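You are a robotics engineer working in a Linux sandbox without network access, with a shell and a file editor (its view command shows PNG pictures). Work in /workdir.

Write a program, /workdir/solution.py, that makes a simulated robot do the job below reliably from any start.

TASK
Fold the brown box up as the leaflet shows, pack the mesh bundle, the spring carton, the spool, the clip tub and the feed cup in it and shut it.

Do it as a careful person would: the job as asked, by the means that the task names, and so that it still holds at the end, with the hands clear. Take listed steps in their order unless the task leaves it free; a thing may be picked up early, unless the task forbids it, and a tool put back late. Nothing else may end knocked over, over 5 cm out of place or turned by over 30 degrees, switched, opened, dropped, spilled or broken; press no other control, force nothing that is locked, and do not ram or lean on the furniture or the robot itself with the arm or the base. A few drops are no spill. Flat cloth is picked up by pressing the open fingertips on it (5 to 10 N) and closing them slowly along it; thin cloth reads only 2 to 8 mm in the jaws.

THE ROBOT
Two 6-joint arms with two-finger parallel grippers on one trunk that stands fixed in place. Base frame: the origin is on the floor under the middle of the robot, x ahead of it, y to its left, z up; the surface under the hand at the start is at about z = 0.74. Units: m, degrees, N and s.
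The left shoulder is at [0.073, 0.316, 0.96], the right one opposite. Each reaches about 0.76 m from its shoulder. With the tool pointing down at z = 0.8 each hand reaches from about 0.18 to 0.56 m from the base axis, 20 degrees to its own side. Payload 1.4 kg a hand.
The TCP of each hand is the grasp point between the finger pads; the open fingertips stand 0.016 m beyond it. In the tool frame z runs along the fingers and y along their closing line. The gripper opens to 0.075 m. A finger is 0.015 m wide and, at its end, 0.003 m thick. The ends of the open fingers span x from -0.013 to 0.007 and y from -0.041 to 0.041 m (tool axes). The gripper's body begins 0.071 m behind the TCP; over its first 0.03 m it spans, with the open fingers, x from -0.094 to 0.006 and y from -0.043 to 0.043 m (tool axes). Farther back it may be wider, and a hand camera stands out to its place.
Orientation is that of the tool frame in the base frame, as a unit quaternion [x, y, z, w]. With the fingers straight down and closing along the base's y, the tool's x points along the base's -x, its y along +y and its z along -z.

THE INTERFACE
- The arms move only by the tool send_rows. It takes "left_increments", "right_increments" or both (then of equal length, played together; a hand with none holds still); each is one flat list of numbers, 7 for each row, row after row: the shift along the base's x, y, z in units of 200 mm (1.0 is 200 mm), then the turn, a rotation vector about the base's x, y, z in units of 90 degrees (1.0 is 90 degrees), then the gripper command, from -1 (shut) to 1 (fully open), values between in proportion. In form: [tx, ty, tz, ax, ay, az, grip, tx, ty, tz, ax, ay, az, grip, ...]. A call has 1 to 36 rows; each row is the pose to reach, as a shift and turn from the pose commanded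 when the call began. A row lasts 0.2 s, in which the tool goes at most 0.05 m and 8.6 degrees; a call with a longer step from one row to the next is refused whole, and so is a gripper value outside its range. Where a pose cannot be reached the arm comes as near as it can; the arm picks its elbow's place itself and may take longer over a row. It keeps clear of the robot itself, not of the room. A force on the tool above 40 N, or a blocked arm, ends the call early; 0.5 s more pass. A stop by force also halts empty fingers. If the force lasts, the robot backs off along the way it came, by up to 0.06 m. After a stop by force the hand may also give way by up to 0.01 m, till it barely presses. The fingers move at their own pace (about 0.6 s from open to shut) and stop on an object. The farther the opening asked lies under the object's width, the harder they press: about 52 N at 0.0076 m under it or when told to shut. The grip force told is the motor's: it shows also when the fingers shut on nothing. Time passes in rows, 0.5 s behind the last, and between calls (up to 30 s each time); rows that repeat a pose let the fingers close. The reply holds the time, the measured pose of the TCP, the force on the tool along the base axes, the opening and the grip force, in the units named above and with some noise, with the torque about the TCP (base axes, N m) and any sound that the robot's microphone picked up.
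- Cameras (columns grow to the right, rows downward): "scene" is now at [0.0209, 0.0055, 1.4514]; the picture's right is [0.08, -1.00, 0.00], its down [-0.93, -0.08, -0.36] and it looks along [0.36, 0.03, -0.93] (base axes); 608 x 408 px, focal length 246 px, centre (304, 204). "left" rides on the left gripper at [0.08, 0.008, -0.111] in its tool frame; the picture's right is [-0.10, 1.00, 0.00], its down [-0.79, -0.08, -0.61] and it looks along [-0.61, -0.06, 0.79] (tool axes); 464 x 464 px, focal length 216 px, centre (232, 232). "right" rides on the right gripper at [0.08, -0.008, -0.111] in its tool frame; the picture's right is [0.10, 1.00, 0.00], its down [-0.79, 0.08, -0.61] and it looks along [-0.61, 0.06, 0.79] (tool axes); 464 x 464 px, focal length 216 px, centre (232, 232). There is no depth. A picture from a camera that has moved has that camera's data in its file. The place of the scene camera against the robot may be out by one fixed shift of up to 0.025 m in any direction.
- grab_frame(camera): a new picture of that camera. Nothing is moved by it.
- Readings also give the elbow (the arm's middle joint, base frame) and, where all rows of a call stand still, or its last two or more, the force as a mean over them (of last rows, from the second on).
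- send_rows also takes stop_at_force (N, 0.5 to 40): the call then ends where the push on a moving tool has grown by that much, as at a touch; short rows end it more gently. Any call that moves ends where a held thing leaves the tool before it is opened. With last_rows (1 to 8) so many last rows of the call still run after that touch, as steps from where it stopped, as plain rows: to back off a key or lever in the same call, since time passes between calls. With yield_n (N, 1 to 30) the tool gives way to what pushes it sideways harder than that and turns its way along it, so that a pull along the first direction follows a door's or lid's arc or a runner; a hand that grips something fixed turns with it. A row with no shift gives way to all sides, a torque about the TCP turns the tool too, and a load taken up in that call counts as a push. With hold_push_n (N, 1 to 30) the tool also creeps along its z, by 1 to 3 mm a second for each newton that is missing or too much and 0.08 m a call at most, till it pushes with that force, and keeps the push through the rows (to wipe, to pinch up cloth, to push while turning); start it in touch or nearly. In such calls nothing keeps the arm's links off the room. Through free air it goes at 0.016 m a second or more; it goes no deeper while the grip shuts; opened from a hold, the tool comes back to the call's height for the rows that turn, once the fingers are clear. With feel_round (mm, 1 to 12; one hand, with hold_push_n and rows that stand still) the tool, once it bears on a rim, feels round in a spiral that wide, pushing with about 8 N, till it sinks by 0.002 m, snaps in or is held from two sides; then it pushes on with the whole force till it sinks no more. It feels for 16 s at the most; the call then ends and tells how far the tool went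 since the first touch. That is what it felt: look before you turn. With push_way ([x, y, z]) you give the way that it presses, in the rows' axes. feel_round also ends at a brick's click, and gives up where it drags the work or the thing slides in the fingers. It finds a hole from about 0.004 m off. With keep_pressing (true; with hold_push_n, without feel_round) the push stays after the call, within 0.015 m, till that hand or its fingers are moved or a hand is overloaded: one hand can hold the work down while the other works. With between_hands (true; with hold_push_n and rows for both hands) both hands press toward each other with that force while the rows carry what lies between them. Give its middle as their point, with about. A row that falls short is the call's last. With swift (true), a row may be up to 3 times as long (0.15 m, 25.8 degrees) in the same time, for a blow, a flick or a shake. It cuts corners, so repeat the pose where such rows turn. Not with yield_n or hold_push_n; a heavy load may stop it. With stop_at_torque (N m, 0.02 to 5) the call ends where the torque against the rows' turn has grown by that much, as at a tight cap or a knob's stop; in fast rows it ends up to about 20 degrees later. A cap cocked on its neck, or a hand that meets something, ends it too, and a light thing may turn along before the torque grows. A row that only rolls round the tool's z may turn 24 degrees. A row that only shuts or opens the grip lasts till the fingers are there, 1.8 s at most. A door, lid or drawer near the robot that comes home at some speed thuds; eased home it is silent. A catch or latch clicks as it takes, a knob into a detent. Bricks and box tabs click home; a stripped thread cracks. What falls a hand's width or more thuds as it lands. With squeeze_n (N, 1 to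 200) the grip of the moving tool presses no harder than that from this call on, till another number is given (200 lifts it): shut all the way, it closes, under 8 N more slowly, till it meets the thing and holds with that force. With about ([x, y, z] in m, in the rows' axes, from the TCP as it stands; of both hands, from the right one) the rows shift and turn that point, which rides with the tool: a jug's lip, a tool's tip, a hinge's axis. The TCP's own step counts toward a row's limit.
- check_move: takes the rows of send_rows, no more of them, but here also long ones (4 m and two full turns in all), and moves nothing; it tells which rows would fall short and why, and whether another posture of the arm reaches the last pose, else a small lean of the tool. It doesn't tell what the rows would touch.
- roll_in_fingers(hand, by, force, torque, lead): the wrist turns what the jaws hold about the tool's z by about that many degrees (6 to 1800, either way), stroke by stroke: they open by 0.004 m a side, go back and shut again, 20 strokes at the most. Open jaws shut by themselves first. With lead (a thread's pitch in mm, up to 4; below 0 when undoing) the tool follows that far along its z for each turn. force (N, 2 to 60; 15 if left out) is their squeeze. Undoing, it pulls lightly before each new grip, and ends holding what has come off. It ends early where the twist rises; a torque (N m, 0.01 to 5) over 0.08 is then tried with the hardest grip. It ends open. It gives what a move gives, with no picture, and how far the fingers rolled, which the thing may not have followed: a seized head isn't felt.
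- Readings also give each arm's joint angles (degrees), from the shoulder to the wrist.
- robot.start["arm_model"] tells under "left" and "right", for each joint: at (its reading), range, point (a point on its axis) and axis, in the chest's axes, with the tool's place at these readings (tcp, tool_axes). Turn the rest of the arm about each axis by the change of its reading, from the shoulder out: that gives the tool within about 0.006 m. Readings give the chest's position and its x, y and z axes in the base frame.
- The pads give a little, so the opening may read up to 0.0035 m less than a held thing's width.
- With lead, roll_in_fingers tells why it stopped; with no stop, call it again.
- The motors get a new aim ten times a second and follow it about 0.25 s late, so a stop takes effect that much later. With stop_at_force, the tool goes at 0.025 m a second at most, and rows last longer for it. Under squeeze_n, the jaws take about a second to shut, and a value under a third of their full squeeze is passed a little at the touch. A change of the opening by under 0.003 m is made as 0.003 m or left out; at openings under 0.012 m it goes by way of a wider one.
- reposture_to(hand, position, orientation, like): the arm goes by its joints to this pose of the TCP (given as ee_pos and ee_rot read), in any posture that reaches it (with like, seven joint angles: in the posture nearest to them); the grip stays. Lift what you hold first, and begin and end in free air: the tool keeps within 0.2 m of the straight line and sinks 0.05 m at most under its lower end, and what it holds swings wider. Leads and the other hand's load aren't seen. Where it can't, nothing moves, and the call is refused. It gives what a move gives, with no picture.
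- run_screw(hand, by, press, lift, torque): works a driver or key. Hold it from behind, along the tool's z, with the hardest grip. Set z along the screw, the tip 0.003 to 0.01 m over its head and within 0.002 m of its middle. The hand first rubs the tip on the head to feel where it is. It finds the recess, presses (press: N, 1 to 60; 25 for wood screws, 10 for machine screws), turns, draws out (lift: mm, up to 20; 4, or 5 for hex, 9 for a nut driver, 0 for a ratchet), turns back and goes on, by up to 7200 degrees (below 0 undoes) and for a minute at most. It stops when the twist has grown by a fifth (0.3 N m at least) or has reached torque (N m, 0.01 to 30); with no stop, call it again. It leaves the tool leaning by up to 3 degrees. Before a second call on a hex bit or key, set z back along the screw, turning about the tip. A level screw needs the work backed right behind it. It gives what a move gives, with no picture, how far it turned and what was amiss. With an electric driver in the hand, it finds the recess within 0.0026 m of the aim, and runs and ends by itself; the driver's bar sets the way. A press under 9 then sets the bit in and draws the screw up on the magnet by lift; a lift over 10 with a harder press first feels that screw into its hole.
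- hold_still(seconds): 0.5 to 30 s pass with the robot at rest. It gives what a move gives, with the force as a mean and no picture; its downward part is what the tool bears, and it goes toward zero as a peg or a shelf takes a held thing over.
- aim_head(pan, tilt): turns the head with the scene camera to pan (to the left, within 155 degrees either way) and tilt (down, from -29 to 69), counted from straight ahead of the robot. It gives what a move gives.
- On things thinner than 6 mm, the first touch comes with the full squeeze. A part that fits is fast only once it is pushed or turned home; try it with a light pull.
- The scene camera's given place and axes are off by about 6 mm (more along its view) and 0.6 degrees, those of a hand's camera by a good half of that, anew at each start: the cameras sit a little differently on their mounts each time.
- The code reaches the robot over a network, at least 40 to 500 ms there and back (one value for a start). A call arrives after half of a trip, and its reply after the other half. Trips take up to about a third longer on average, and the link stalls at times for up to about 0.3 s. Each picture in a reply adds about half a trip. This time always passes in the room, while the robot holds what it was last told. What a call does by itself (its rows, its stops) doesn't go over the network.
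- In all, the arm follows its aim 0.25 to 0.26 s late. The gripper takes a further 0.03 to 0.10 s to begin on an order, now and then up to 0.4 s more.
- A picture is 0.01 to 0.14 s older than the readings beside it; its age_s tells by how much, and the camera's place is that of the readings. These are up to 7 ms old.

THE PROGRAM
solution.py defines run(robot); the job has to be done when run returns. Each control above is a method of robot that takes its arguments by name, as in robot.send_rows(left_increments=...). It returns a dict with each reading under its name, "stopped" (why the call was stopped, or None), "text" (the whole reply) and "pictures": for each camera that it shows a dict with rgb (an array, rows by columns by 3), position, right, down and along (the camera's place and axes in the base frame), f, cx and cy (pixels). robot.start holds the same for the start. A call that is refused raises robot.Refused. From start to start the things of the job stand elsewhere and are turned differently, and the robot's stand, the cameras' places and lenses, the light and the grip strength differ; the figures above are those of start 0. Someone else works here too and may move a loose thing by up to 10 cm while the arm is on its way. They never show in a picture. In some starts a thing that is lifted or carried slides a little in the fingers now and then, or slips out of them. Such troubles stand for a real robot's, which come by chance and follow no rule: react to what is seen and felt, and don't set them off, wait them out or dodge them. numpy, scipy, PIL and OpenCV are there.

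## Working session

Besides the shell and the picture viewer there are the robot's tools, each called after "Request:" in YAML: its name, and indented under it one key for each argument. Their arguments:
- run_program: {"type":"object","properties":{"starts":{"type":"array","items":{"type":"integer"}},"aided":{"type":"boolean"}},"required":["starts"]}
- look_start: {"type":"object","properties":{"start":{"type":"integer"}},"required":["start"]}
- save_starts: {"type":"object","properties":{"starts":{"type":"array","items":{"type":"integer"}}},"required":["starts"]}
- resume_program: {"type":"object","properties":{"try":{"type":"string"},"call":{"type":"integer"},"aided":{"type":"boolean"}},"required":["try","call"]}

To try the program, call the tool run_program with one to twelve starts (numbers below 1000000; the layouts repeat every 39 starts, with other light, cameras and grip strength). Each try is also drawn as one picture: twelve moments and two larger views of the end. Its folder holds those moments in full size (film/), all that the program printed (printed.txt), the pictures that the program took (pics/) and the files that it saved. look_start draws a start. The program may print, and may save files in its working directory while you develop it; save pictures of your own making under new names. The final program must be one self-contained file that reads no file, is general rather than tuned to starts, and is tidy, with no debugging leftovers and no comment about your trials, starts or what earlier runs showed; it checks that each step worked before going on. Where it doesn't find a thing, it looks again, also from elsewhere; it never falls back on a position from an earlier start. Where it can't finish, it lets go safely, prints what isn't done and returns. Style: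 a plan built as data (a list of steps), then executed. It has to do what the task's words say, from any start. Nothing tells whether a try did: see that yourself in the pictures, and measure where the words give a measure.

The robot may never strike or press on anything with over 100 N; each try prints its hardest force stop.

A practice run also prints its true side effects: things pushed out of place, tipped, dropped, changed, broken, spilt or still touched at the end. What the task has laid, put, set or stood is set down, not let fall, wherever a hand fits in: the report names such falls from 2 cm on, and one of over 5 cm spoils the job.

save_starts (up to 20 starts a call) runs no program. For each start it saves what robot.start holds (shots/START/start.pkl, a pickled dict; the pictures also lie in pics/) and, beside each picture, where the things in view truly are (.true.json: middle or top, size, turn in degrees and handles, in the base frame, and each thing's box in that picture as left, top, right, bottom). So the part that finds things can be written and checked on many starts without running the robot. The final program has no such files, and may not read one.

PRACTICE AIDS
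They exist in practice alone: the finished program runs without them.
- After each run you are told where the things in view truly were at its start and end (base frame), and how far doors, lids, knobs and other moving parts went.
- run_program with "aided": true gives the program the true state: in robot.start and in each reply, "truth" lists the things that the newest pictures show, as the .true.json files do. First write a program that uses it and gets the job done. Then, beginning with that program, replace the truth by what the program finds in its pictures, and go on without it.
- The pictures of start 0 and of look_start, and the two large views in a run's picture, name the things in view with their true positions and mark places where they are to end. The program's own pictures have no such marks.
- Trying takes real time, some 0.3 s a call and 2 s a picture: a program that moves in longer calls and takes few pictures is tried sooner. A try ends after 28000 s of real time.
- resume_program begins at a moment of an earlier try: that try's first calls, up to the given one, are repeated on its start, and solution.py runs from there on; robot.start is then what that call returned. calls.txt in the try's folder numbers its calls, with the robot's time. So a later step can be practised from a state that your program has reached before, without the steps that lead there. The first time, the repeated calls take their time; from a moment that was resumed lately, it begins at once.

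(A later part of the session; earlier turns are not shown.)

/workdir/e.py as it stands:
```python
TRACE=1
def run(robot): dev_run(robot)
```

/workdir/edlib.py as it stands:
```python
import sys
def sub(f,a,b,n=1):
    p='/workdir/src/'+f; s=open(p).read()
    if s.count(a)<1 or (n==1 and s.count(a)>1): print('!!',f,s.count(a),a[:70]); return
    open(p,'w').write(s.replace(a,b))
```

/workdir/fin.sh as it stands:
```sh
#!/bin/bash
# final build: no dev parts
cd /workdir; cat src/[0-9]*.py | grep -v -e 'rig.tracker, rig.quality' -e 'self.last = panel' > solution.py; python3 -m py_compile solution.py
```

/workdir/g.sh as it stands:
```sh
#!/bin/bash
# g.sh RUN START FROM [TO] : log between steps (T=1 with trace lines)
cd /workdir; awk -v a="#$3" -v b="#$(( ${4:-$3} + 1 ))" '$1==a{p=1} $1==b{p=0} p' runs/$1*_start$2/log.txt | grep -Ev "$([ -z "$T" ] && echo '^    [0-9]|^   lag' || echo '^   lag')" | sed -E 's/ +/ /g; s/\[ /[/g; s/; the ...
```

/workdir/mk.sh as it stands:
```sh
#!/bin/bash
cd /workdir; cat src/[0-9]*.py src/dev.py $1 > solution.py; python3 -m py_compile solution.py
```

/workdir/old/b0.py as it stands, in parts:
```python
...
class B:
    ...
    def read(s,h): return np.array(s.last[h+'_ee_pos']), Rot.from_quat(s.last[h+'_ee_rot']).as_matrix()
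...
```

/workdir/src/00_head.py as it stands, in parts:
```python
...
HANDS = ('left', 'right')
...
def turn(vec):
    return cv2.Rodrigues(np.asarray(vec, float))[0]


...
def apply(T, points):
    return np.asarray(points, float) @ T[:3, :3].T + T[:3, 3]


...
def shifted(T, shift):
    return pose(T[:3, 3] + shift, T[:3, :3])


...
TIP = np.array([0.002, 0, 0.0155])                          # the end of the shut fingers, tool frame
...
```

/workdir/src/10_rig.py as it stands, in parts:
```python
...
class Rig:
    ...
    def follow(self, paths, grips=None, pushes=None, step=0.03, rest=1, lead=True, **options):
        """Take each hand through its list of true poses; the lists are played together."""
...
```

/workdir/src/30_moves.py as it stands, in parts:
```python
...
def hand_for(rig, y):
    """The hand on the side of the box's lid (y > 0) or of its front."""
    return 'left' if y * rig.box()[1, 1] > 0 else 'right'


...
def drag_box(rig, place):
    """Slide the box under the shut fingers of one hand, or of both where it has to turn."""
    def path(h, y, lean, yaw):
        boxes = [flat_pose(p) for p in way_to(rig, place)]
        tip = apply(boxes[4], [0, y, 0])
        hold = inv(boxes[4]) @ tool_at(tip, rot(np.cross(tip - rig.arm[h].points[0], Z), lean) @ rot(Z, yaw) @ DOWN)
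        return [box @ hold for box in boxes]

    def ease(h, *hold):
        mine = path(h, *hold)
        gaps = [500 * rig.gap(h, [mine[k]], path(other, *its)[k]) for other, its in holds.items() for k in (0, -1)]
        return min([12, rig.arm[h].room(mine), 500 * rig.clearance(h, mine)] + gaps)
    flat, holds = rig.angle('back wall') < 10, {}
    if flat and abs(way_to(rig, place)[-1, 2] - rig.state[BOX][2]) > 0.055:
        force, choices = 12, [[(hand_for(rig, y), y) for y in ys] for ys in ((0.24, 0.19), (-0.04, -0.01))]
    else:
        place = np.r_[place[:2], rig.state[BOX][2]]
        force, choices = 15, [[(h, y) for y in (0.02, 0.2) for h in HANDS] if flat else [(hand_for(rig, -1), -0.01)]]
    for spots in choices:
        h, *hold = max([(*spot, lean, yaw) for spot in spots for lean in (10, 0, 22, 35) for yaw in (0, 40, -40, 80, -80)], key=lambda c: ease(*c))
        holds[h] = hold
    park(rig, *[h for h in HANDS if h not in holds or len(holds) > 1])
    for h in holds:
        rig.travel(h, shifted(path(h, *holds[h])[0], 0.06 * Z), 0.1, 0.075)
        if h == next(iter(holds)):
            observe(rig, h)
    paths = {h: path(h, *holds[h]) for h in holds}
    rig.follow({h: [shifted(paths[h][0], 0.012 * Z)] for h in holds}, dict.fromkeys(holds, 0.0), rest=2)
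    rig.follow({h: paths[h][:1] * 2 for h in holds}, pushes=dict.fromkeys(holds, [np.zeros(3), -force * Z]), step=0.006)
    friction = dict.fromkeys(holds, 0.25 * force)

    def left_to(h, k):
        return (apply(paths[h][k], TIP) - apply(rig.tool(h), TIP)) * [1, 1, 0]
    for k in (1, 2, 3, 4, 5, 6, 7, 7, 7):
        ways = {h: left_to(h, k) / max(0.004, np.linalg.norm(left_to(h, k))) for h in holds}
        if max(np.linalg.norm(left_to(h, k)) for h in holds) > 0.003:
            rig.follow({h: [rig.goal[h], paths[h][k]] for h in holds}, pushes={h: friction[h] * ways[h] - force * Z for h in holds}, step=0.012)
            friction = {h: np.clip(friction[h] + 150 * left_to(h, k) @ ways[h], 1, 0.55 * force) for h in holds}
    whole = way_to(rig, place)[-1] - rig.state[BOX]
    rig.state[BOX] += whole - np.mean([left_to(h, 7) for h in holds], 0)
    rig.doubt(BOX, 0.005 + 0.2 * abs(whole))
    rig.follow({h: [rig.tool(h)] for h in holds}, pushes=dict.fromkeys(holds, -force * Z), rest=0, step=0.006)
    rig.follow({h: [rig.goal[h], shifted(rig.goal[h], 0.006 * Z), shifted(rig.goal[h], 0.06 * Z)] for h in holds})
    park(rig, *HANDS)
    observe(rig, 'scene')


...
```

```bash
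cd /workdir && python3 - <<'E'
exec(open('/workdir/edlib.py').read())
sub('30_moves.py', '''        force, choices = 12, [[(hand_for(rig, y), y) for y in ys] for ys in ((0.24, 0.19), (-0.04, -0.01))]
''', '''        choices = [[(hand_for(rig, y), y) for y in ys] for ys in ((0.24, 0.19), (-0.04, -0.01))]
''')
sub('30_moves.py', '''        force, choices = 15, [[(h, y) for y in (0.02, 0.2) for h in HANDS] if flat else [(hand_for(rig, -1), -0.01)]]
''', '''        choices = [[(h, y) for y in (0.02, 0.2) for h in HANDS] if flat else [(hand_for(rig, -1), -0.01)]]
''')
sub('30_moves.py', '''    rig.follow({h: [shifted(paths[h][0], 0.012 * Z)] for h in holds}, dict.fromkeys(holds, 0.0), rest=2)
    rig.follow({h: paths[h][:1] * 2 for h in holds}, pushes=dict.fromkeys(holds, [np.zeros(3), -force * Z]), step=0.006)
    friction = dict.fromkeys(holds, 0.25 * force)
''', '''    length = {h: 0.01 + np.linalg.norm(apply(paths[h][-1], TIP) - apply(paths[h][0], TIP)) for h in holds}
    force = {h: np.clip(23 * length[h] / sum(length.values()), 5, 15) for h in holds}
    rig.follow({h: [shifted(paths[h][0], 0.012 * Z)] for h in holds}, dict.fromkeys(holds, 0.0), rest=2)
    rig.follow({h: paths[h][:1] * 2 for h in holds}, pushes={h: [np.zeros(3), -force[h] * Z] for h in holds}, step=0.006)
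    friction = {h: 0.25 * force[h] for h in holds}
''')
sub('30_moves.py', '''pushes={h: friction[h] * ways[h] - force * Z for h in holds}, step=0.012)
            friction = {h: np.clip(friction[h] + 150 * left_to(h, k) @ ways[h], 1, 0.55 * force) for h in holds}''',
'''pushes={h: friction[h] * ways[h] - force[h] * Z for h in holds}, step=0.012)
            friction = {h: np.clip(friction[h] + 150 * left_to(h, k) @ ways[h], 1, 0.55 * force[h]) for h in holds}''')
sub('30_moves.py', '''pushes=dict.fromkeys(holds, -force * Z), rest=0, step=0.006)''', '''pushes={h: -force[h] * Z for h in holds}, rest=0, step=0.006)''')
sub('30_moves.py', '''    """Slide the box under the shut fingers of one hand, or of both where it has to turn."""''',
'''    """Slide the box under the shut fingers of one hand, or of both where it has to turn.
    The hand with the longer way presses the harder."""''')
E
cat src/dev.py; printf "TRACE=1\ndef run(robot): dev_run(robot, 9, 9, '130_start29')\nTRIES=2\n" > e.py; ./mk.sh e.py; ./g.sh 130 29 9 9 | head -60
```

```text
import pickle, sys, os, time, glob, traceback
np.set_printoptions(precision=1, suppress=True, linewidth=200)
TRACE = False; RAW = ''; RESCUE = False; DUMP = True
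_LOG = open('log.txt', 'w')
def log(*a):
    __import__('builtins').print(*a, file=_LOG, flush=True)
def print(*a):
    log('  PRINT', *a)
def short(k): return ''.join(w[0] for w in k.split()).upper() if k != 'lid flap' else 'FL'
class Counted:
    def __init__(s, robot, n=0): s._r = robot; s.n = n; s.truth = {}; s.start = robot.start; s.Refused = robot.Refused; s.t = 0; s.pics = 0
    def __getattr__(s, k):
        f = getattr(s._r, k)
        def g(**kw):
            s.n += 1; s.pics += k == 'grab_frame'
            r = f(**kw); s.t = r.get('time_s', s.t)
            if 'truth' in r: s.truth = {t['name'].replace('brown box ', ''): t for t in r['truth']}
            extra = [l for l in r['text'].split('\n') if not l.startswith(('left_', 'right_', 'chest', 'head', 'time_s', 'stops so far', 'left joints allow', 'you aimed', 'right joints allow'))]
            if r.get('stopped'): extra.append([int(np.linalg.norm(r[h + '_ft_force'])) for h in HANDS])
            if extra and k != 'grab_frame': log('   !', s.n, k, str(extra).replace('(the readings are from after the stop)', '').replace('the force on the tool passed its limit at', '')[:190], '|', str(r.get('stopped'))[:40])
            return r
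        return g
def save(rig, tag):
    pickle.dump(({k: v for k, v in rig.__dict__.items() if k not in ('arm', 'robot', 'tracker')}, {h: a.__dict__ for h, a in rig.arm.items()}, rig.robot.n), open(f'cp_{tag}.pkl', 'wb'))
def revive(d, arms):
    rig = Rig.__new__(Rig); rig.middle = 0.044; rig.caution = 0.015; rig.worked = set(); rig.fixed = set(); rig.__dict__.update(d); rig.arm = {}
    for h in HANDS: rig.arm[h] = Arm.__new__(Arm); rig.arm[h].__dict__.update(arms[h])
    return rig
def load(robot, run, tag):
    d, arms, n = pickle.load(open(sorted(glob.glob(f'/workdir/runs/{run}/cp_{tag}.pkl'))[-1], 'rb'))
    rig = revive(d, arms); rig.robot = Counted(robot, n)
    return rig
def true_state(T):
    a, b = [], []
    for k in ('front wall', 'back wall', 'left side', 'right side'):
        if k in T: a.append(PANELS[k].crease[:2]); b.append(T[k]['pivot'][:2])
    P = None
    if 'brown box' in T:
        a.append([0, 0]); b.append(T['brown box']['centre'][:2]); a = np.array(a) @ [1, 1j]; b = np.array(b) @ [1, 1j]
        yaw = np.angle(((b - b.mean()) * np.conj(a - a.mean())).sum() + 0.01 * np.exp(1j * np.radians(T['brown box']['yaw'])))
        c = b.mean() - a.mean() * np.exp(1j * yaw); P = np.array([c.real, c.imag, yaw])
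    return P, {k: t['now'] for k, t in T.items() if 'now' in t}
def dump(rig, shot, kind, *args):
    if DUMP: pickle.dump(({k: v for k, v in rig.__dict__.items() if k not in ('arm', 'robot', 'tracker')}, {h: a.__dict__ for h, a in rig.arm.items()},
                     shot.name, shot.picture, *args, rig.robot.truth), open(f'{kind}_{rig.robot.n:04d}.pkl', 'wb'))
_fit = fit_box
def fit_box(rig, shot, loose=(), start=None):
    dump(rig, shot, 'ob' if start is None or not os.path.exists(f'ob_{rig.robot.n:04d}.pkl') else 'oc', loose, start)
    ok = _fit(rig, shot, loose, start); P, ang = true_state(rig.robot.truth); names = [n for n, _, _ in loose]
    off = '' if P is None else ' '.join(f'{v:.0f}' for v in np.r_[(rig.state[BOX] - P)[:2] * 1000]) + f' {(np.degrees(rig.state[32] - P[2]) + 180) % 360 - 180:.1f}'
    rig.told = getattr(rig, 'told', {})
    show = [k for k in HINGE if k in names or k in ang and (abs(ang[k] - rig.angle(k)) > 3.5 or abs(ang[k] - rig.told.get(k, 0)) > 2.5)]
    rig.told.update({k: ang[k] for k in show if k in ang})
    log(f'  {rig.robot.n} {shot.name[0]}', '' if ok else 'NOFIT', *rig.quality, f'({rig.state[30]*1000:.0f} {rig.state[31]*1000:.0f} {np.degrees(rig.state[32]):.0f})', f'e[{off}]',
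        *[f'{short(k)}={rig.angle(k):.0f}' + (f'/{ang[k]:.0f}' if k in ang else '') for k in show])
    if RESCUE:
        for k in ang:
            if abs(ang[k] - rig.angle(k)) > 6: rig.expect({k: ang[k]})
    return ok
_look = Rig.look
def look(rig, name):
    pic = rig.robot.grab_frame(camera=name)['pictures'][name]; shot = Shot(rig, name, pic); shot.picture = pic
    return shot
Rig.look = look
_find = find_thing
def find_thing(rig, shot, thing, centre, reach, floor=0.0):
    p, q = _find(rig, shot, thing, centre, reach, floor)
    if reach > 0.04:
        if reach < 0.2: dump(rig, shot, 'th', thing.name, (centre, reach, floor))
        t = rig.robot.truth.get(thing.name)
        log(f'  {rig.robot.n} {shot.name[0]} {thing.name[:6]} q{q:.2f}', np.round(p[:2] * 1000).astype(int), '' if t is None else f"e{np.round((p[:2] - t['centre'][:2]) * 1000).astype(int)}" + ('' if thing.round else f" {(np.degrees(p[2]) - t['yaw'] + 90) % 180 - 90:.0f}") + (f" tilt {t['tilt']}" if t.get('tilt') else ''))
    return p, q
_table = find_table
def find_table(rig, shot):
    _table(rig, shot); log('  table', round(rig.edge * 1000), round(rig.middle * 1000), np.round(rig.leaflet * 1000).astype(int), round(work_place(rig)[0] * 1000))
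_send = Rig.send
def send(rig, aims, grips, *a, **kw):
    try: _send(rig, aims, grips, *a, **kw)
    finally:
        for h in aims:
            m = twist_to(rig.read[h], aims[h][-1]); a, b = np.linalg.norm(m[:3]) * 1000, np.degrees(np.linalg.norm(m[3:]))
            if a > 122 or b > 23: log(f'   lag {rig.robot.n} {a:.0f} {b:.0f}', np.round(np.linalg.norm(rig.force(h))))
        if TRACE:
            for h in aims: trace(rig, h)
Rig.send = send
def trace(rig, h, tag=''):
    g = rig.width(h); T = inv(rig.box()) @ rig.tool(h); P, ang = true_state(rig.robot.truth)
    a, b = (apply(T, TIP + [0, s * g / 2, 0]) * 1000 for s in (1, -1)); rig.told = getattr(rig, 'told', {})
    new = {k: v for k, v in ang.items() if abs(v - rig.told.get(k, 0)) > (0.4 if k == "wall top" and v > 60 else 1.5)}; rig.told.update(new)
    if P is not None and np.abs((P - getattr(rig, 'P0', 0)) * [1, 1, 0.15]).max() > 0.0015: rig.P0 = P; tag += ' B%.0f,%.0f,%.1f' % (P[0] * 1e3, P[1] * 1e3, np.degrees(P[2]) % 360)
    if rig.push[OTHER[h]].any(): tag += ' H%d' % np.linalg.norm(rig.force(OTHER[h]))
    log('   ', rig.robot.n, tag, h[0], a, *([b] if g > .001 else []), 'g', round(g * 1000, 1), round(rig.reply[h + '_grasp_force']), 'roll', round(np.degrees(np.arcsin(T[2, 1]))), 'F', np.round(rig.box()[:3, :3].T @ rig.force(h)).astype(int), *[f'{short(k)}={v:.0f}' for k, v in new.items()])
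def dev_run(robot, first=0, last=99, run=None):
    rig = load(robot, run, first) if run else Rig(Counted(robot))
    def wrap(k, text, action):
        def f(rig, *a):
            if getattr(rig, 'at_step', -1) != k or k == first and not hasattr(f, 'x'):
                f.x = 1; rig.at_step = k; save(rig, k); log(f'#{k} {text} @{rig.robot.n} t{rig.robot.t:.0f}')
            action(rig, *a)
        return f
    try: execute(rig, [(t, wrap(k, t, act), *a) for k, (t, act, *a) in enumerate(PLAN) if first <= k <= last])
    except Exception: log(traceback.format_exc()[-900:])
    save(rig, last + 1); log(f'#end @{rig.robot.n} t{rig.robot.t:.0f} pics {rig.robot.pics}')
#9 square the blank @101 t218
 104 r 152 0.99 (501 111 155) e[15 -23 -2.4]
 121 s 296 0.97 (459 124 164) e[-4 -10 -1.7]
 123 r 165 0.98 (475 112 164) e[12 -22 -2.1]
 140 s 296 0.97 (460 122 166) e[4 -13 -1.8]
 142 r 161 0.98 (469 113 166) e[12 -22 -2.1]
 159 s 296 0.99 (460 120 168) e[8 -15 -2.2]
 PRINT square the blank: the box does not follow
 160 s 295 0.99 (467 115 168) e[15 -20 -2.1]
 162 r 150 0.97 (465 113 167) e[13 -22 -2.3]
 179 s 289 0.98 (457 120 168) e[8 -16 -1.7]
 181 r 158 0.98 (461 114 168) e[13 -22 -2.1]
 198 s 286 0.98 (455 118 170) e[11 -18 -1.9]
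 200 r 152 0.99 (457 114 170) e[12 -21 -2.3]
 217 s 282 0.99 (454 117 171) e[12 -18 -2.0]
 PRINT square the blank: the box does not follow
 218 s 282 0.99 (458 114 171) e[16 -21 -2.1]
 220 r 144 0.97 (455 114 170) e[13 -22 -2.5]
 237 s 279 0.99 (452 117 171) e[11 -19 -1.8]
 239 r 149 0.98 (454 114 171) e[13 -22 -2.4]
 256 s 272 0.98 (451 117 172) e[12 -19 -1.5]
 258 r 144 0.98 (452 114 171) e[13 -22 -2.1]
 275 s 269 0.98 (450 117 172) e[12 -19 -2.0]
 PRINT square the blank: the box does not follow
 276 s 271 0.99 (453 114 172) e[15 -22 -2.0]
 278 r 142 0.97 (451 114 171) e[13 -22 -2.5]
 295 s 267 0.98 (449 117 172) e[13 -19 -1.7]
 297 r 148 0.98 (449 115 172) e[13 -21 -2.4]
 314 s 264 0.98 (448 116 172) e[13 -20 -1.5]
 316 r 148 0.99 (449 115 172) e[14 -21 -2.4]
 333 s 261 0.98 (447 117 173) e[13 -19 -1.4]
 PRINT square the blank: the box does not follow
 334 s 261 0.98 (449 115 173) e[15 -22 -1.5]
 336 r 144 0.97 (448 115 172) e[14 -21 -2.3]
 353 s 258 0.98 (446 117 173) e[13 -20 -1.8]
 355 r 148 0.99 (446 115 172) e[13 -21 -2.5]
 372 s 254 0.98 (445 117 173) e[13 -20 -1.6]
 374 r 146 0.98 (446 115 172) e[14 -21 -2.3]
 391 s 252 0.98 (444 117 174) e[13 -20 -1.7]
 PRINT square the blank: the box does not follow
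 392 s 252 0.98 (446 115 174) e[15 -22 -1.7]
 394 r 143 0.98 (445 115 173) e[13 -21 -2.5]
 411 s 250 0.98 (443 117 174) e[13 -20 -1.5]
 413 r 145 0.98 (444 116 173) e[14 -21 -2.2]
 429 s 249 0.98 (442 116 174) e[13 -20 -1.3]
 431 r 141 0.97 (443 116 173) e[14 -21 -2.4]
 447 s 244 0.98 (442 116 174) e[13 -21 -1.8]
 PRINT square the blank: the box does not follow
 PRINT Not done: square the blank; start the inner wall's crease; fold the far side up; fold the near side up; square the blank; turn the front ears i
#end @447 t980 pics 68
```

Request:
resume_program:
  try: "130_start29"
  call: 101
  aided: true

```text
start 29: the program ran to its end; ended at 347 s after 55 calls; force stops 0; side effects: none; picture: runs/131_start29/film.png
truly, at the start (base frame, m): brown box middle [0.486, 0.134, 0.741], turned 157.0 degrees; mesh bundle middle [0.631, 0.478, 0.75], turned 2.0 degrees; brown box inside top [0.486, 0.132, 0.743], turned 157.0 degrees; spring carton middle [0.403, -0.292, 0.753], turned -8.0 degrees; spool middle [0.603, 0.378, 0.752], turned 106.0 degrees; clip tub middle [0.469, 0.429, 0.754], turned 85.0 degrees; feed cup middle [0.491, -0.26, 0.755], turned -17.0 degrees; brown box lid flap middle [0.366, -0.152, 0.741], turned to 0.0 degrees (shut 90.0, open 0.0); brown box lid middle [0.404, -0.061, 0.741], turned to 0.0 degrees (shut 90.0, open 0.0); brown box left lid wing middle [0.498, -0.104, 0.741], turned to 0.0 degrees (shut 90.0, open 0.0); brown box right lid wing middle [0.308, -0.023, 0.741], turned to 0.0 degrees (shut 90.0, open 0.0); brown box right front ear middle [0.425, 0.279, 0.741], turned to -0.0 degrees (shut 90.0, open 0.0)
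truly, at the end (base frame, m): brown box middle [0.42, 0.135, 0.741], turned 177.0 degrees; mesh bundle middle [0.378, 0.424, 0.75], turned 3.0 degrees; brown box inside top [0.42, 0.134, 0.743], turned 177.0 degrees; spring carton middle [0.422, -0.371, 0.753], turned 2.0 degrees; spool middle [0.43, 0.499, 0.752], turned 105.0 degrees; clip tub middle [0.469, 0.429, 0.754], turned 85.0 degrees; feed cup middle [0.507, -0.345, 0.755], turned -18.0 degrees; brown box right front ear middle [0.312, 0.251, 0.742], turned to 0.1 degrees (shut 90.0, open 0.0); brown box inner wall middle [0.427, 0.293, 0.742], turned to -0.0 degrees (shut 90.0, open 0.0); brown box lid flap middle [0.406, -0.174, 0.742], turned to 0.2 degrees (shut 90.0, open 0.0); brown box wall top middle [0.426, 0.268, 0.742], turned to -0.0 degrees (shut 90.0, open 0.0); brown box front wall middle [0.425, 0.244, 0.742], turned to 0.1 degrees (shut 90.0, open 0.0); brown box right side middle [0.307, 0.14, 0.742], turned to 0.1 degrees (shut 90.0, open 0.0); brown box right lid wing middle [0.307, -0.074, 0.742], turned to 0.2 degrees (shut 90.0, open 0.0)
truly, parts that move: brown box lid flap turns from 90 (shut) to 0 (open) degrees: 0 at the start, 0 to 0.2 on the way, 0.2 at the end; brown box lid turns from 90 (shut) to 0 (open) degrees: 0 at the start, 0 to 0 on the way, -0 at the end; brown box left lid wing turns from 90 (shut) to 0 (open) degrees: 0 at the start, 0 to 0.2 on the way, 0.2 at the end; brown box right lid wing turns from 90 (shut) to 0 (open) degrees: 0 at the start, 0 to 0.2 on the way, 0.2 at the end; brown box right front ear turns from 90 (shut) to 0 (open) degrees: -0 at the start, -0 to 0.1 on the way, 0.1 at the end; brown box right side turns from 90 (shut) to 0 (open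) degrees: 0 at the start, 0 to 0.1 on the way, 0.1 at the end; brown box front wall turns from 90 (shut) to 0 (open) degrees: -0 at the start, -0 to 0.2 on the way, 0.1 at the end; brown box wall top turns from 90 (shut) to 0 (open) degrees: -0 at the start, -0 to -0 on the way, -0 at the end
```

```bash
cd /workdir && ls runs | tail -2; ./g.sh 131 29 9 9 | head -60
```

```text
130_start8
131_start29
#9 square the blank @101 t0
 104 r 150 0.98 (501 111 155) e[14 -23 -2.4]
 119 s 275 0.98 (446 122 169) e[5 -13 -2.2]
 121 r 152 0.98 (454 114 168) e[13 -21 -2.4]
 138 s 241 0.98 (437 120 173) e[11 -16 -1.9]
 140 r 147 0.98 (440 117 173) e[14 -21 -2.3]
 156 s 235 0.97 (433 118 175) e[13 -17 -1.6]
#end @156 t346 pics 6
```

```bash
cd /workdir && printf "TRACE=1\ndef run(robot): dev_run(robot)\n" > e.py; ./fin.sh && wc solution.py
```

```text
 1951 12825 99585 solution.py
```

Request:
run_program:
  starts: [68,73]
  aided: false

```text
start 68: the program ran to its end; ended at 1654 s after 860 calls; force stops 4, the hardest at 45 N; side effects: none; picture: runs/132_start68/film.png
truly, at the start (base frame, m): brown box middle [0.486, 0.134, 0.741], turned 157.0 degrees; mesh bundle middle [0.631, 0.478, 0.75], turned 2.0 degrees; brown box inside top [0.486, 0.132, 0.743], turned 157.0 degrees; spring carton middle [0.403, -0.292, 0.753], turned -8.0 degrees; spool middle [0.603, 0.378, 0.752], turned 106.0 degrees; clip tub middle [0.469, 0.429, 0.754], turned 85.0 degrees; feed cup middle [0.491, -0.26, 0.755], turned -17.0 degrees; brown box lid flap middle [0.366, -0.152, 0.741], turned to 0.0 degrees (shut 90.0, open 0.0); brown box lid middle [0.404, -0.061, 0.741], turned to 0.0 degrees (shut 90.0, open 0.0); brown box left lid wing middle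 [0.498, -0.104, 0.741], turned to 0.0 degrees (shut 90.0, open 0.0); brown box right lid wing middle [0.308, -0.023, 0.741], turned to 0.0 degrees (shut 90.0, open 0.0); brown box right front ear middle [0.425, 0.279, 0.741], turned to -0.0 degrees (shut 90.0, open 0.0)
truly, at the end (base frame, m): brown box middle [0.406, 0.11, 0.742], turned 178.0 degrees; mesh bundle middle [0.38, 0.424, 0.75], turned 3.0 degrees; brown box inside top [0.406, 0.109, 0.743], turned 178.0 degrees; spring carton middle [0.421, -0.371, 0.753], turned 1.0 degrees; spool middle [0.435, 0.495, 0.752], turned 105.0 degrees; clip tub middle [0.469, 0.429, 0.754], turned 85.0 degrees; feed cup middle [0.506, -0.345, 0.755], turned -18.0 degrees; brown box right front ear middle [0.337, 0.2, 0.77], turned to 80.6 degrees (shut 90.0, open 0.0); brown box inner wall middle [0.411, 0.255, 0.762], turned to 66.8 degrees (shut 90.0, open 0.0); brown box right side middle [0.308, 0.114, 0.762], turned to 72.8 degrees (shut 90.0, open 0.0); brown box wall top middle [0.411, 0.243, 0.742], turned to 1.0 degrees (shut 90.0, open 0.0); brown box front wall middle [0.41, 0.219, 0.742], turned to 0.4 degrees (shut 90.0, open 0.0); brown box lid flap middle [0.396, -0.199, 0.742], turned to 0.2 degrees (shut 90.0, open 0.0); brown box right lid wing middle [0.295, -0.1, 0.742], turned to 0.3 degrees (shut 90.0, open 0.0); brown box left front ear middle [0.501, 0.191, 0.776], turned to 88.4 degrees (shut 90.0, open 0.0); brown box lid middle [0.399, -0.101, 0.741], turned to 0.0 degrees (shut 90.0, open 0.0)
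truly, parts that move: brown box lid flap turns from 90 (shut) to 0 (open) degrees: 0 at the start, 0 to 0.3 on the way, 0.2 at the end; brown box lid turns from 90 (shut) to 0 (open) degrees: 0 at the start, -0.1 to 1.3 on the way, 0 at the end; brown box left lid wing turns from 90 (shut) to 0 (open) degrees: 0 at the start, 0 to 1.2 on the way, 1.1 at the end; brown box right lid wing turns from 90 (shut) to 0 (open) degrees: 0 at the start, 0 to 0.4 on the way, 0.3 at the end; brown box right front ear turns from 90 (shut) to 0 (open) degrees: -0 at the start, -27 to 155.6 on the way, 80.6 at the end; brown box right side turns from 90 (shut) to 0 (open) degrees: 0 at the start, 0 to 146.1 on the way, 72.8 at the end; brown box front wall turns from 90 (shut) to 0 (open) degrees: -0 at the start, -0.5 to 3.1 on the way, 0.4 at the end; brown box right back ear turns from 90 (shut) to 0 (open) degrees: 0 at the start, -26.9 to 0.3 on the way, -7.3 at the end
fold the far side up: stopped in row 2 (left hand): the arm was blocked; the commanded pose is now the measured one
fold the far side up: out of reach
fold the far side up: out of reach
fold the far side up: stopped in row 5 (left hand): the force on the tool passed its limit at 40 N (the readings are from after the stop); the commanded pose is now the measured one
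fold the far side up: stopped in row 2 (left hand): the arm was blocked; the commanded pose is now the measured one
straighten the far side: the far side stands at 23 degrees
straighten the far side: the far side stands at 39 degrees
straighten the far side: the far side stands at 42 degrees
straighten the far side: the far side stands at 35 degrees
straighten the far side: stopped in row 2 (left hand): the arm was blocked; the commanded pose is now the measured one
straighten the far side: out of reach
Not done: straighten the far side; straighten the near side; raise the front wall; roll the inner wall over and lock its tabs; square the box; turn the back ears in; fold the far lid wing; fold the near lid wing; fold the lid flap; raise the back wall; bring the box between the hands; pack the spring carton; pack the mesh bundle; pack the clip tub; pack the feed cup; pack the spool; shut the lid

start 73: the program ran to its end; ended at 1909 s after 941 calls; force stops 2, the hardest at 40 N; side effects: none; picture: runs/132_start73/film.png
truly, at the start (base frame, m): brown box middle [0.497, 0.038, 0.741], turned -173.0 degrees; mesh bundle middle [0.435, 0.337, 0.75], turned 29.0 degrees; brown box inside top [0.497, 0.036, 0.743], turned -173.0 degrees; spring carton middle [0.371, -0.309, 0.753], turned -167.0 degrees; spool middle [0.746, 0.282, 0.752], turned 96.0 degrees; clip tub middle [0.671, 0.369, 0.754], turned 124.0 degrees; feed cup middle [0.344, -0.145, 0.755], turned -30.0 degrees; brown box right back ear middle [0.398, -0.083, 0.741], turned to 0.0 degrees (shut 90.0, open 0.0); brown box right side middle [0.384, 0.024, 0.741], turned to 0.0 degrees (shut 90.0, open 0.0); brown box right front ear middle [0.371, 0.134, 0.741],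 turned to -0.0 degrees (shut 90.0, open 0.0); brown box inner wall middle [0.478, 0.194, 0.741], turned to 0.0 degrees (shut 90.0, open 0.0); brown box wall top middle [0.481, 0.17, 0.741], turned to -0.0 degrees (shut 90.0, open 0.0); brown box right lid wing middle [0.42, -0.187, 0.741], turned to 0.0 degrees (shut 90.0, open 0.0); brown box front wall middle [0.484, 0.145, 0.741], turned to -0.0 degrees (shut 90.0, open 0.0); brown box back wall middle [0.51, -0.07, 0.741], turned to -0.0 degrees (shut 90.0, open 0.0); brown box lid middle [0.522, -0.172, 0.741], turned to 0.0 degrees (shut 90.0, open 0.0)
truly, at the end (base frame, m): brown box middle [0.385, 0.004, 0.741], turned 179.0 degrees; mesh bundle middle [0.343, -0.034, 0.753], turned -2.0 degrees; brown box inside top [0.385, 0.002, 0.743], turned 179.0 degrees; spring carton middle [0.423, -0.038, 0.756], turned 178.0 degrees; spool middle [0.33, 0.038, 0.755], turned 96.0 degrees; clip tub middle [0.435, 0.038, 0.757], turned 94.0 degrees; feed cup middle [0.386, 0.036, 0.758], turned -46.0 degrees; brown box wall top middle [0.387, 0.087, 0.785], turned to 76.8 degrees (shut 90.0, open 0.0); brown box right back ear middle [0.315, -0.078, 0.763], turned to 89.8 degrees (shut 90.0, open 0.0); brown box front wall middle [0.387, 0.091, 0.763], turned to 89.5 degrees (shut 90.0, open 0.0); brown box inner wall middle [0.387, 0.084, 0.765], turned to 102.0 degrees (shut 90.0, open 0.0); brown box lid flap middle [0.386, 0.079, 0.761], turned to 84.6 degrees (shut 90.0, open 0.0); brown box back wall middle [0.382, -0.084, 0.763], turned to 87.3 degrees (shut 90.0, open 0.0)
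truly, parts that move: brown box right back ear turns from 90 (shut) to 0 (open) degrees: 0 at the start, -27.8 to 172 on the way, 89.8 at the end; brown box right side turns from 90 (shut) to 0 (open) degrees: 0 at the start, 0 to 146.4 on the way, 89.6 at the end; brown box right front ear turns from 90 (shut) to 0 (open) degrees: -0 at the start, -27.9 to 156.5 on the way, 89.6 at the end; brown box inner wall turns from 90 (shut) to 0 (open) degrees: 0 at the start, 0 to 130.1 on the way, 102 at the end; brown box wall top turns from 90 (shut) to 0 (open) degrees: -0 at the start, -1.1 to 79.5 on the way, 76.8 at the end; brown box right lid wing turns from 90 (shut) to 0 (open) degrees: 0 at the start, 0 to 167.3 on the way, 87.5 at the end; brown box front wall turns from 90 (shut) to 0 (open) degrees: -0 at the start, -0.6 to 90.7 on the way, 89.5 at the end; brown box back wall turns from 90 (shut) to 0 (open) degrees: -0 at the start, -0.3 to 88.9 on the way, 87.3 at the end
```

```bash
cd /workdir; for d in runs/132_*; do echo $d; cat $d/printed.txt; done
```

```text
runs/132_start68
fold the far side up: stopped in row 2 (left hand): the arm was blocked; the commanded pose is now the measured one
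fold the far side up: out of reach
fold the far side up: out of reach
fold the far side up: stopped in row 5 (left hand): the force on the tool passed its limit at 40 N (the readings are from after the stop); the commanded pose is now the measured one
fold the far side up: stopped in row 2 (left hand): the arm was blocked; the commanded pose is now the measured one
straighten the far side: the far side stands at 23 degrees
straighten the far side: the far side stands at 39 degrees
straighten the far side: the far side stands at 42 degrees
straighten the far side: the far side stands at 35 degrees
straighten the far side: stopped in row 2 (left hand): the arm was blocked; the commanded pose is now the measured one
straighten the far side: out of reach
Not done: straighten the far side; straighten the near side; raise the front wall; roll the inner wall over and lock its tabs; square the box; turn the back ears in; fold the far lid wing; fold the near lid wing; fold the lid flap; raise the back wall; bring the box between the hands; pack the spring carton; pack the mesh bundle; pack the clip tub; pack the feed cup; pack the spool; shut the lid
runs/132_start73
```

View /workdir/runs/132_start68/film.png

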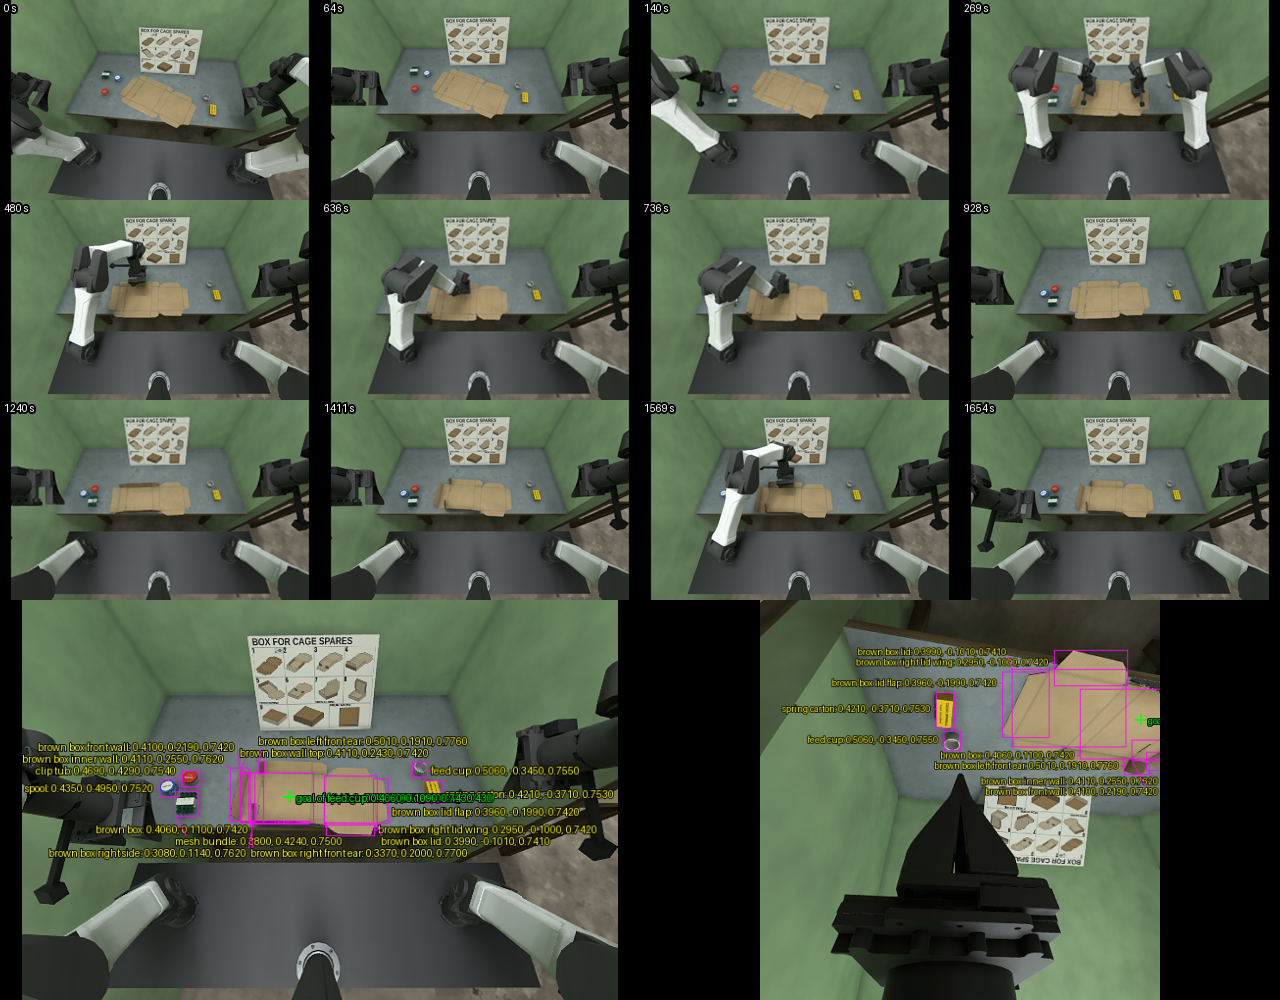

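```bash
cd /workdir && cat src/40_fold.py; cat src/05_box.py
```

```text
# ---------------------------------------------------------------- folding

GRIP = 4700         # newtons a metre of asked opening
NAIL = 0.0025       # thickness of a fingertip


def outer_face(fold, radius):
    """A point on the underside of a folded panel, outward and upward from the top of its crease."""
    return radius * polar(fold) + CARD / 2 * (polar(fold - 90) - [0, 1])


class Straddle:
    """One hand astride a crease that lies on the table: its inner finger holds the blank down
    while its outer finger works the panel."""

    def __init__(self, rig, name, along=0.0):
        self.rig, self.name, self.panel, self.along, self.drift = rig, name, PANELS[name], along, 0.0
        self.length, choices = self.panel.length, []
        for self.hand in HANDS:
            for self.way in (1, -1):
                self.aim_at(0.02)
                path = [self.pose(lean, 0.045) for lean in (0, 20, 40)]
                choices.append((rig.arm[self.hand].room(path), self.hand, self.way))
        _, self.hand, self.way = max(choices)

    def aim_at(self, inside):
        """Choose the inner fingertip's place, so far inside the crease."""
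        box = self.rig.box()
        self.out, self.axis = box[:3, :3] @ self.panel.out, box[:3, :3] @ self.panel.axis
        self.anchor = apply(box, self.panel.crease) - (inside + self.drift) * self.out + self.along * self.way * self.axis
        self.upright = axes(-Z, self.way * self.axis) @ rot(Y, -4)

    def pose(self, lean, opening, height=0.0):
        """The hand leaning inward, with its inner fingertip over the anchor."""
        R = rot(self.axis, lean) @ self.upright
        return pose(self.anchor + height * Z + self.reach(lean, opening / 2) - R @ TIP, R)

    def reach(self, lean, distance):
        return distance * rot(self.axis, lean) @ self.out

    def press(self, lean, opening, force, moment=0.0):
        return np.r_[-force * Z, np.cross(self.reach(lean, opening / 2), force * Z) + moment * self.axis]

    def hover(self):
        """Go over the crease and look how far the panel is folded."""
        self.aim_at(0.02)
        self.rig.travel(self.hand, self.pose(0, 0.06, 0.07), 0.085, 0.075)
        observe(self.rig, self.hand, *[(self.name, 0, 100)] * (self.name in self.rig.worked))
        self.rig.worked.add(self.name)
        return self.rig.angle(self.name)

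    def land(self, inside, opening, within):
        """Set one fingertip on the blank and one on the table. Tells the lean that this takes."""
        rig, h, lean = self.rig, self.hand, -np.degrees(CARD / opening)
        for again in range(3):
            if again:
                rig.go(h, shifted(rig.goal[h], 0.01 * Z))
            self.aim_at(inside)
            rig.go(h, self.pose(lean, opening, max(0.008, apply(rig.goal[h], TIP)[2] - TABLE)), self.pose(lean, opening, 0.008), grip=opening)
            rig.settle(h)
            rig.go(h, *[self.pose(lean, opening)] * 2, push=[np.zeros(3), -18 * Z], step=0.004)
            tip = apply(rig.tool(h), TIP) - self.reach(lean, opening / 2)
            miss = (tip - self.anchor) @ self.out - self.drift
            self.anchor, self.upright = tip, rot(self.axis, -lean) @ rig.tool(h)[:3, :3]
            self.drift += 0.8 * miss
            if abs(miss) < within:
                break
        return lean

    def most_lean(self, least):
        return max([least] + [lean for lean in (32, 36, 40) if self.rig.arm[self.hand].room([self.pose(lean, self.length)]) > 8])

    def play(self, steps):
        """Go through (lean, opening, squeeze, moment, force) steps with the inner finger pressed down.
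        If the arm is stopped, the stroke ends there."""
        with contextlib.suppress(Failed):
            self.rig.go(self.hand, *[self.pose(*s[:2]) for s in steps], grip=[s[1] - s[2] for s in steps],
                        push=[self.press(s[0], s[1], s[4], s[3]) for s in steps], step=0.02, rest=2, loose=True, squeeze_n=200)

    def let_go(self, lean, opening):
        """Open the jaws and stand the hand up with the blank still held; then take the load off."""
        rig, h = self.rig, self.hand
        steps = [(lean, width) for width in np.linspace(rig.width(h), opening, 4)[1:]] + [(lean / 2, opening), (0, opening)]
        self.play([(*step, 0, 0, 15) for step in steps])
        rig.go(h, rig.goal[h], shifted(rig.goal[h], 0.012 * Z), rest=0)

    def rock(self, angle, inside):
        """With the inner finger so far inside the crease, squeeze the panel's edge and lean the hand over,
        so that the edge rides up on the outer finger."""
        rig, h, flat = self.rig, self.hand, angle < 5
        edge = outer_face(angle, self.length)[0]
        first = self.land(0.007, edge + 0.017, 0.003) - 0.6 * flat
        self.anchor, span = self.anchor + (0.007 - inside) * self.out, inside + edge
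        rig.go(h, self.pose(first, span), push=self.press(first, span, 7), rest=0)
        rig.go(h, self.pose(first, span), push=self.press(first, span, 7), grip=span - 0.001, rest=4, loose=True)
        self.anchor = apply(rig.tool(h), TIP) - self.reach(first, rig.width(h) / 2)
        force = 27 if flat else 25
        rig.go(h, self.pose(first, span), push=self.press(first, span, force + 1), rest=0, loose=True)
        rig.go(h, self.pose(first, span), push=rig.push[h], grip=span - 0.014, squeeze_n=23 if flat else 19, rest=5, loose=True)
        span, most = rig.width(h), self.most_lean(28)
        asked = span - rig.reply[h + '_grasp_force'] / GRIP
        leans = np.linspace(first, most, 20)
        self.play([(lean, opening, opening - asked, 0.15 * (lean > first), force - 0.13 * lean)
                   for lean, opening in zip(leans, span - 0.003 * (leans / 40) ** 2)])
        self.let_go(most, edge + 0.017)

    def wind(self, angle, target):
        """Close the jaws on a raised panel, so that it slides up, and bear down on it with the outer finger."""
        length, radius = self.length, 0.77 * self.length
        lean = self.land(min(0.068 - outer_face(angle, length)[0], 0.054), 0.075, 0.004)
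        self.rig.go(self.hand, self.pose(lean, 0.075), push=self.press(lean, 0.075, 20), rest=0)
        heel = np.array([(apply(self.rig.box(), self.panel.crease) - self.anchor) @ self.out + NAIL, 0])
        steps, most = [], min(self.most_lean(34), bearing(outer_face(125, radius) + heel))
        for fold in np.r_[np.arange(angle + 6, min(target, 125), 6), np.arange(125, target + 1, 4)]:
            tip = outer_face(fold, radius) + heel
            lean = np.interp(fold, [max(62, angle), 115], [0, most]) if fold < 125 else min(most, bearing(tip))
            if fold - lean < 90:
                opening = (outer_face(fold, length) + heel) @ polar(lean)
            else:
                opening = tip @ polar(fold - 90) / (polar(lean) @ polar(fold - 90))
            steps.append((lean, opening - NAIL, np.interp(fold, [125, 145], [0.001, 0.002]), np.interp(fold, [115, 128, 145], [0.1, 0, -0.35]),
                          np.interp(fold, [60, 80, 120, 140], [24, 20, 20, 27])))
        self.play(steps)
        self.let_go(min(25, lean), 0.075)


def fold_panel(rig, name, rest, over):
    """Fold a panel over, to so many degrees, until it stands at rest degrees by itself."""
    slide_box(rig, work_place)
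    grip = Straddle(rig, named(rig, name))
    park(rig, OTHER[grip.hand])
    angle, before, winds, winding = grip.hover(), -np.inf, 0, False
    for stroke in range(11):
        if angle >= rest - 1.5 * winds and (winds or rest < 70):
            return
        if stroke == 10:
            raise Failed('the %s stands at %d degrees' % (name, angle))
        stuck = angle < before + 2
        winding = angle > 45 or (not winding and angle > 22 if stuck else angle > 29)
        if winding:
            grip.wind(angle, over + 2 * winds)
            winds += angle > 58
        else:
            grip.rock(angle, 0.003)
        before, angle = angle, grip.hover()


def break_inner_crease(rig):
    """Start the fold between the front wall's top and the inner wall, while the hand has room for it."""
    grip = Straddle(rig, 'inner wall', 0.022)
    park(rig, OTHER[grip.hand])
    for _ in range(6):
        angle = grip.hover()
        if angle >= 19:
            return
        grip.rock(angle, 0.001)
    raise Failed('the inner wall stays flat')


def straighten_side(rig, name):
    """Press a side up again that has sagged."""
    grip = Straddle(rig, named(rig, name))
    park(rig, OTHER[grip.hand])
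    angle = grip.hover()
    for target in (98, 106):
        grip.wind(angle, target)
        angle = grip.hover()
        if angle > 70:
            break
    if angle < 58:
        raise Failed('the %s stands at %d degrees' % (name, angle))


# ---------------------------------------------------------------- the box

CARD = 0.003


class Panel:
    """A piece of the blank. Millimetres on the flat blank: x to its right, y toward the lid."""

    def __init__(self, parent, crease, out, corners):
        self.parent = parent
        self.crease, self.out = np.r_[np.multiply(crease, MM), CARD / 2], np.r_[out, 0.0]
        self.axis = np.cross(self.out, Z)
        self.corners = np.array(corners) * MM
        self.length = ((self.corners - self.crease[:2]) @ self.out[:2]).max()


def both_ways(half):
    return half + [(-x, y) for x, y in half[::-1]]


PANELS = {
    'base': Panel(None, (0, 0), (1, 0), both_ways([(91.5, -86.7), (91.5, 86.7)])),
    'front wall': Panel('base', (0, -86.7), (0, -1), both_ways([(92, -129.6), (92, -86.7)])),
    'wall top': Panel('front wall', (0, -129.6), (0, -1), both_ways([(89, -136.2), (89, -129.6)])),
    'inner wall': Panel('wall top', (0, -136.2), (0, -1), both_ways([(86.2, -176.6), (89, -136.2)])),
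    'back wall': Panel('base', (0, 86.7), (0, 1), both_ways([(92, 86.7), (92, 129.7)])),
    'lid': Panel('back wall', (0, 129.7), (0, 1), both_ways([(87, 129.7), (87, 286.3), (82, 292.7)])),
    'lid flap': Panel('lid', (0, 292.7), (0, 1), both_ways([(82, 292.7), (70.5, 327.4)]))}
for end, sign in (('right', 1), ('left', -1)):
    for name, parent, crease, out, corners in (
            ('side', 'base', (91.5, 0), (1, 0), [(91.5, -83.4), (134.7, -83.4), (134.7, 83.4), (91.5, 83.4)]),
            ('front ear', end + ' side', (114, -83.4), (0, -1),
             [(94.7, -138.2), (122.8, -138.2), (133, -118.1), (133, -83.4), (94.7, -83.4)]),
            ('back ear', end + ' side', (114, 83.4), (0, 1),
             [(94.7, 83.4), (133, 83.4), (133, 114.4), (122.8, 134.6), (94.7, 134.6)]),
            ('lid wing', 'lid', (87, 215), (1, 0),
             [(87, 136), (98, 139.9), (107.8, 150), (114.9, 160.9), (122, 175), (122, 272.7), (87, 286.3)])):
        PANELS[end + ' ' + name] = Panel(parent, np.multiply(crease, (sign, 1)), np.multiply(out, (sign, 1)),
                                         [(sign * x, y) for x, y in corners[::sign]])
NAMES = list(PANELS)
HINGE = {name: 32 + k for k, name in enumerate(NAMES) if k}      # where the estimate keeps each fold's angle
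FOLDS = slice(33, 32 + len(NAMES))
CARRIES = np.eye(len(NAMES), dtype=bool)                         # [a, b]: panel b turns with panel a
for k, name in enumerate(NAMES[1:], 1):
    CARRIES[:, k] |= CARRIES[:, NAMES.index(PANELS[name].parent)]


def panel_frames(folds):
    """For each panel, the motion that takes it from the flat blank to its place in the box's frame."""
    frames = [np.eye(4)]
    for name, fold in zip(NAMES[1:], folds):
        panel = PANELS[name]
        R = turn(panel.axis * fold)
        frames.append(frames[NAMES.index(panel.parent)] @ pose(panel.crease - R @ panel.crease, R))
    return np.array(frames)


def panel_corners(folds):
    return [apply(F, np.c_[panel.corners, np.full(len(panel.corners), CARD / 2)])
            for F, panel in zip(panel_frames(folds), PANELS.values())]


def flat_pose(place):
    return pose([place[0], place[1], TABLE], turn(place[2] * Z))
```

```bash
cd /workdir && ./mk.sh e.py
```

```text
(no output)
```

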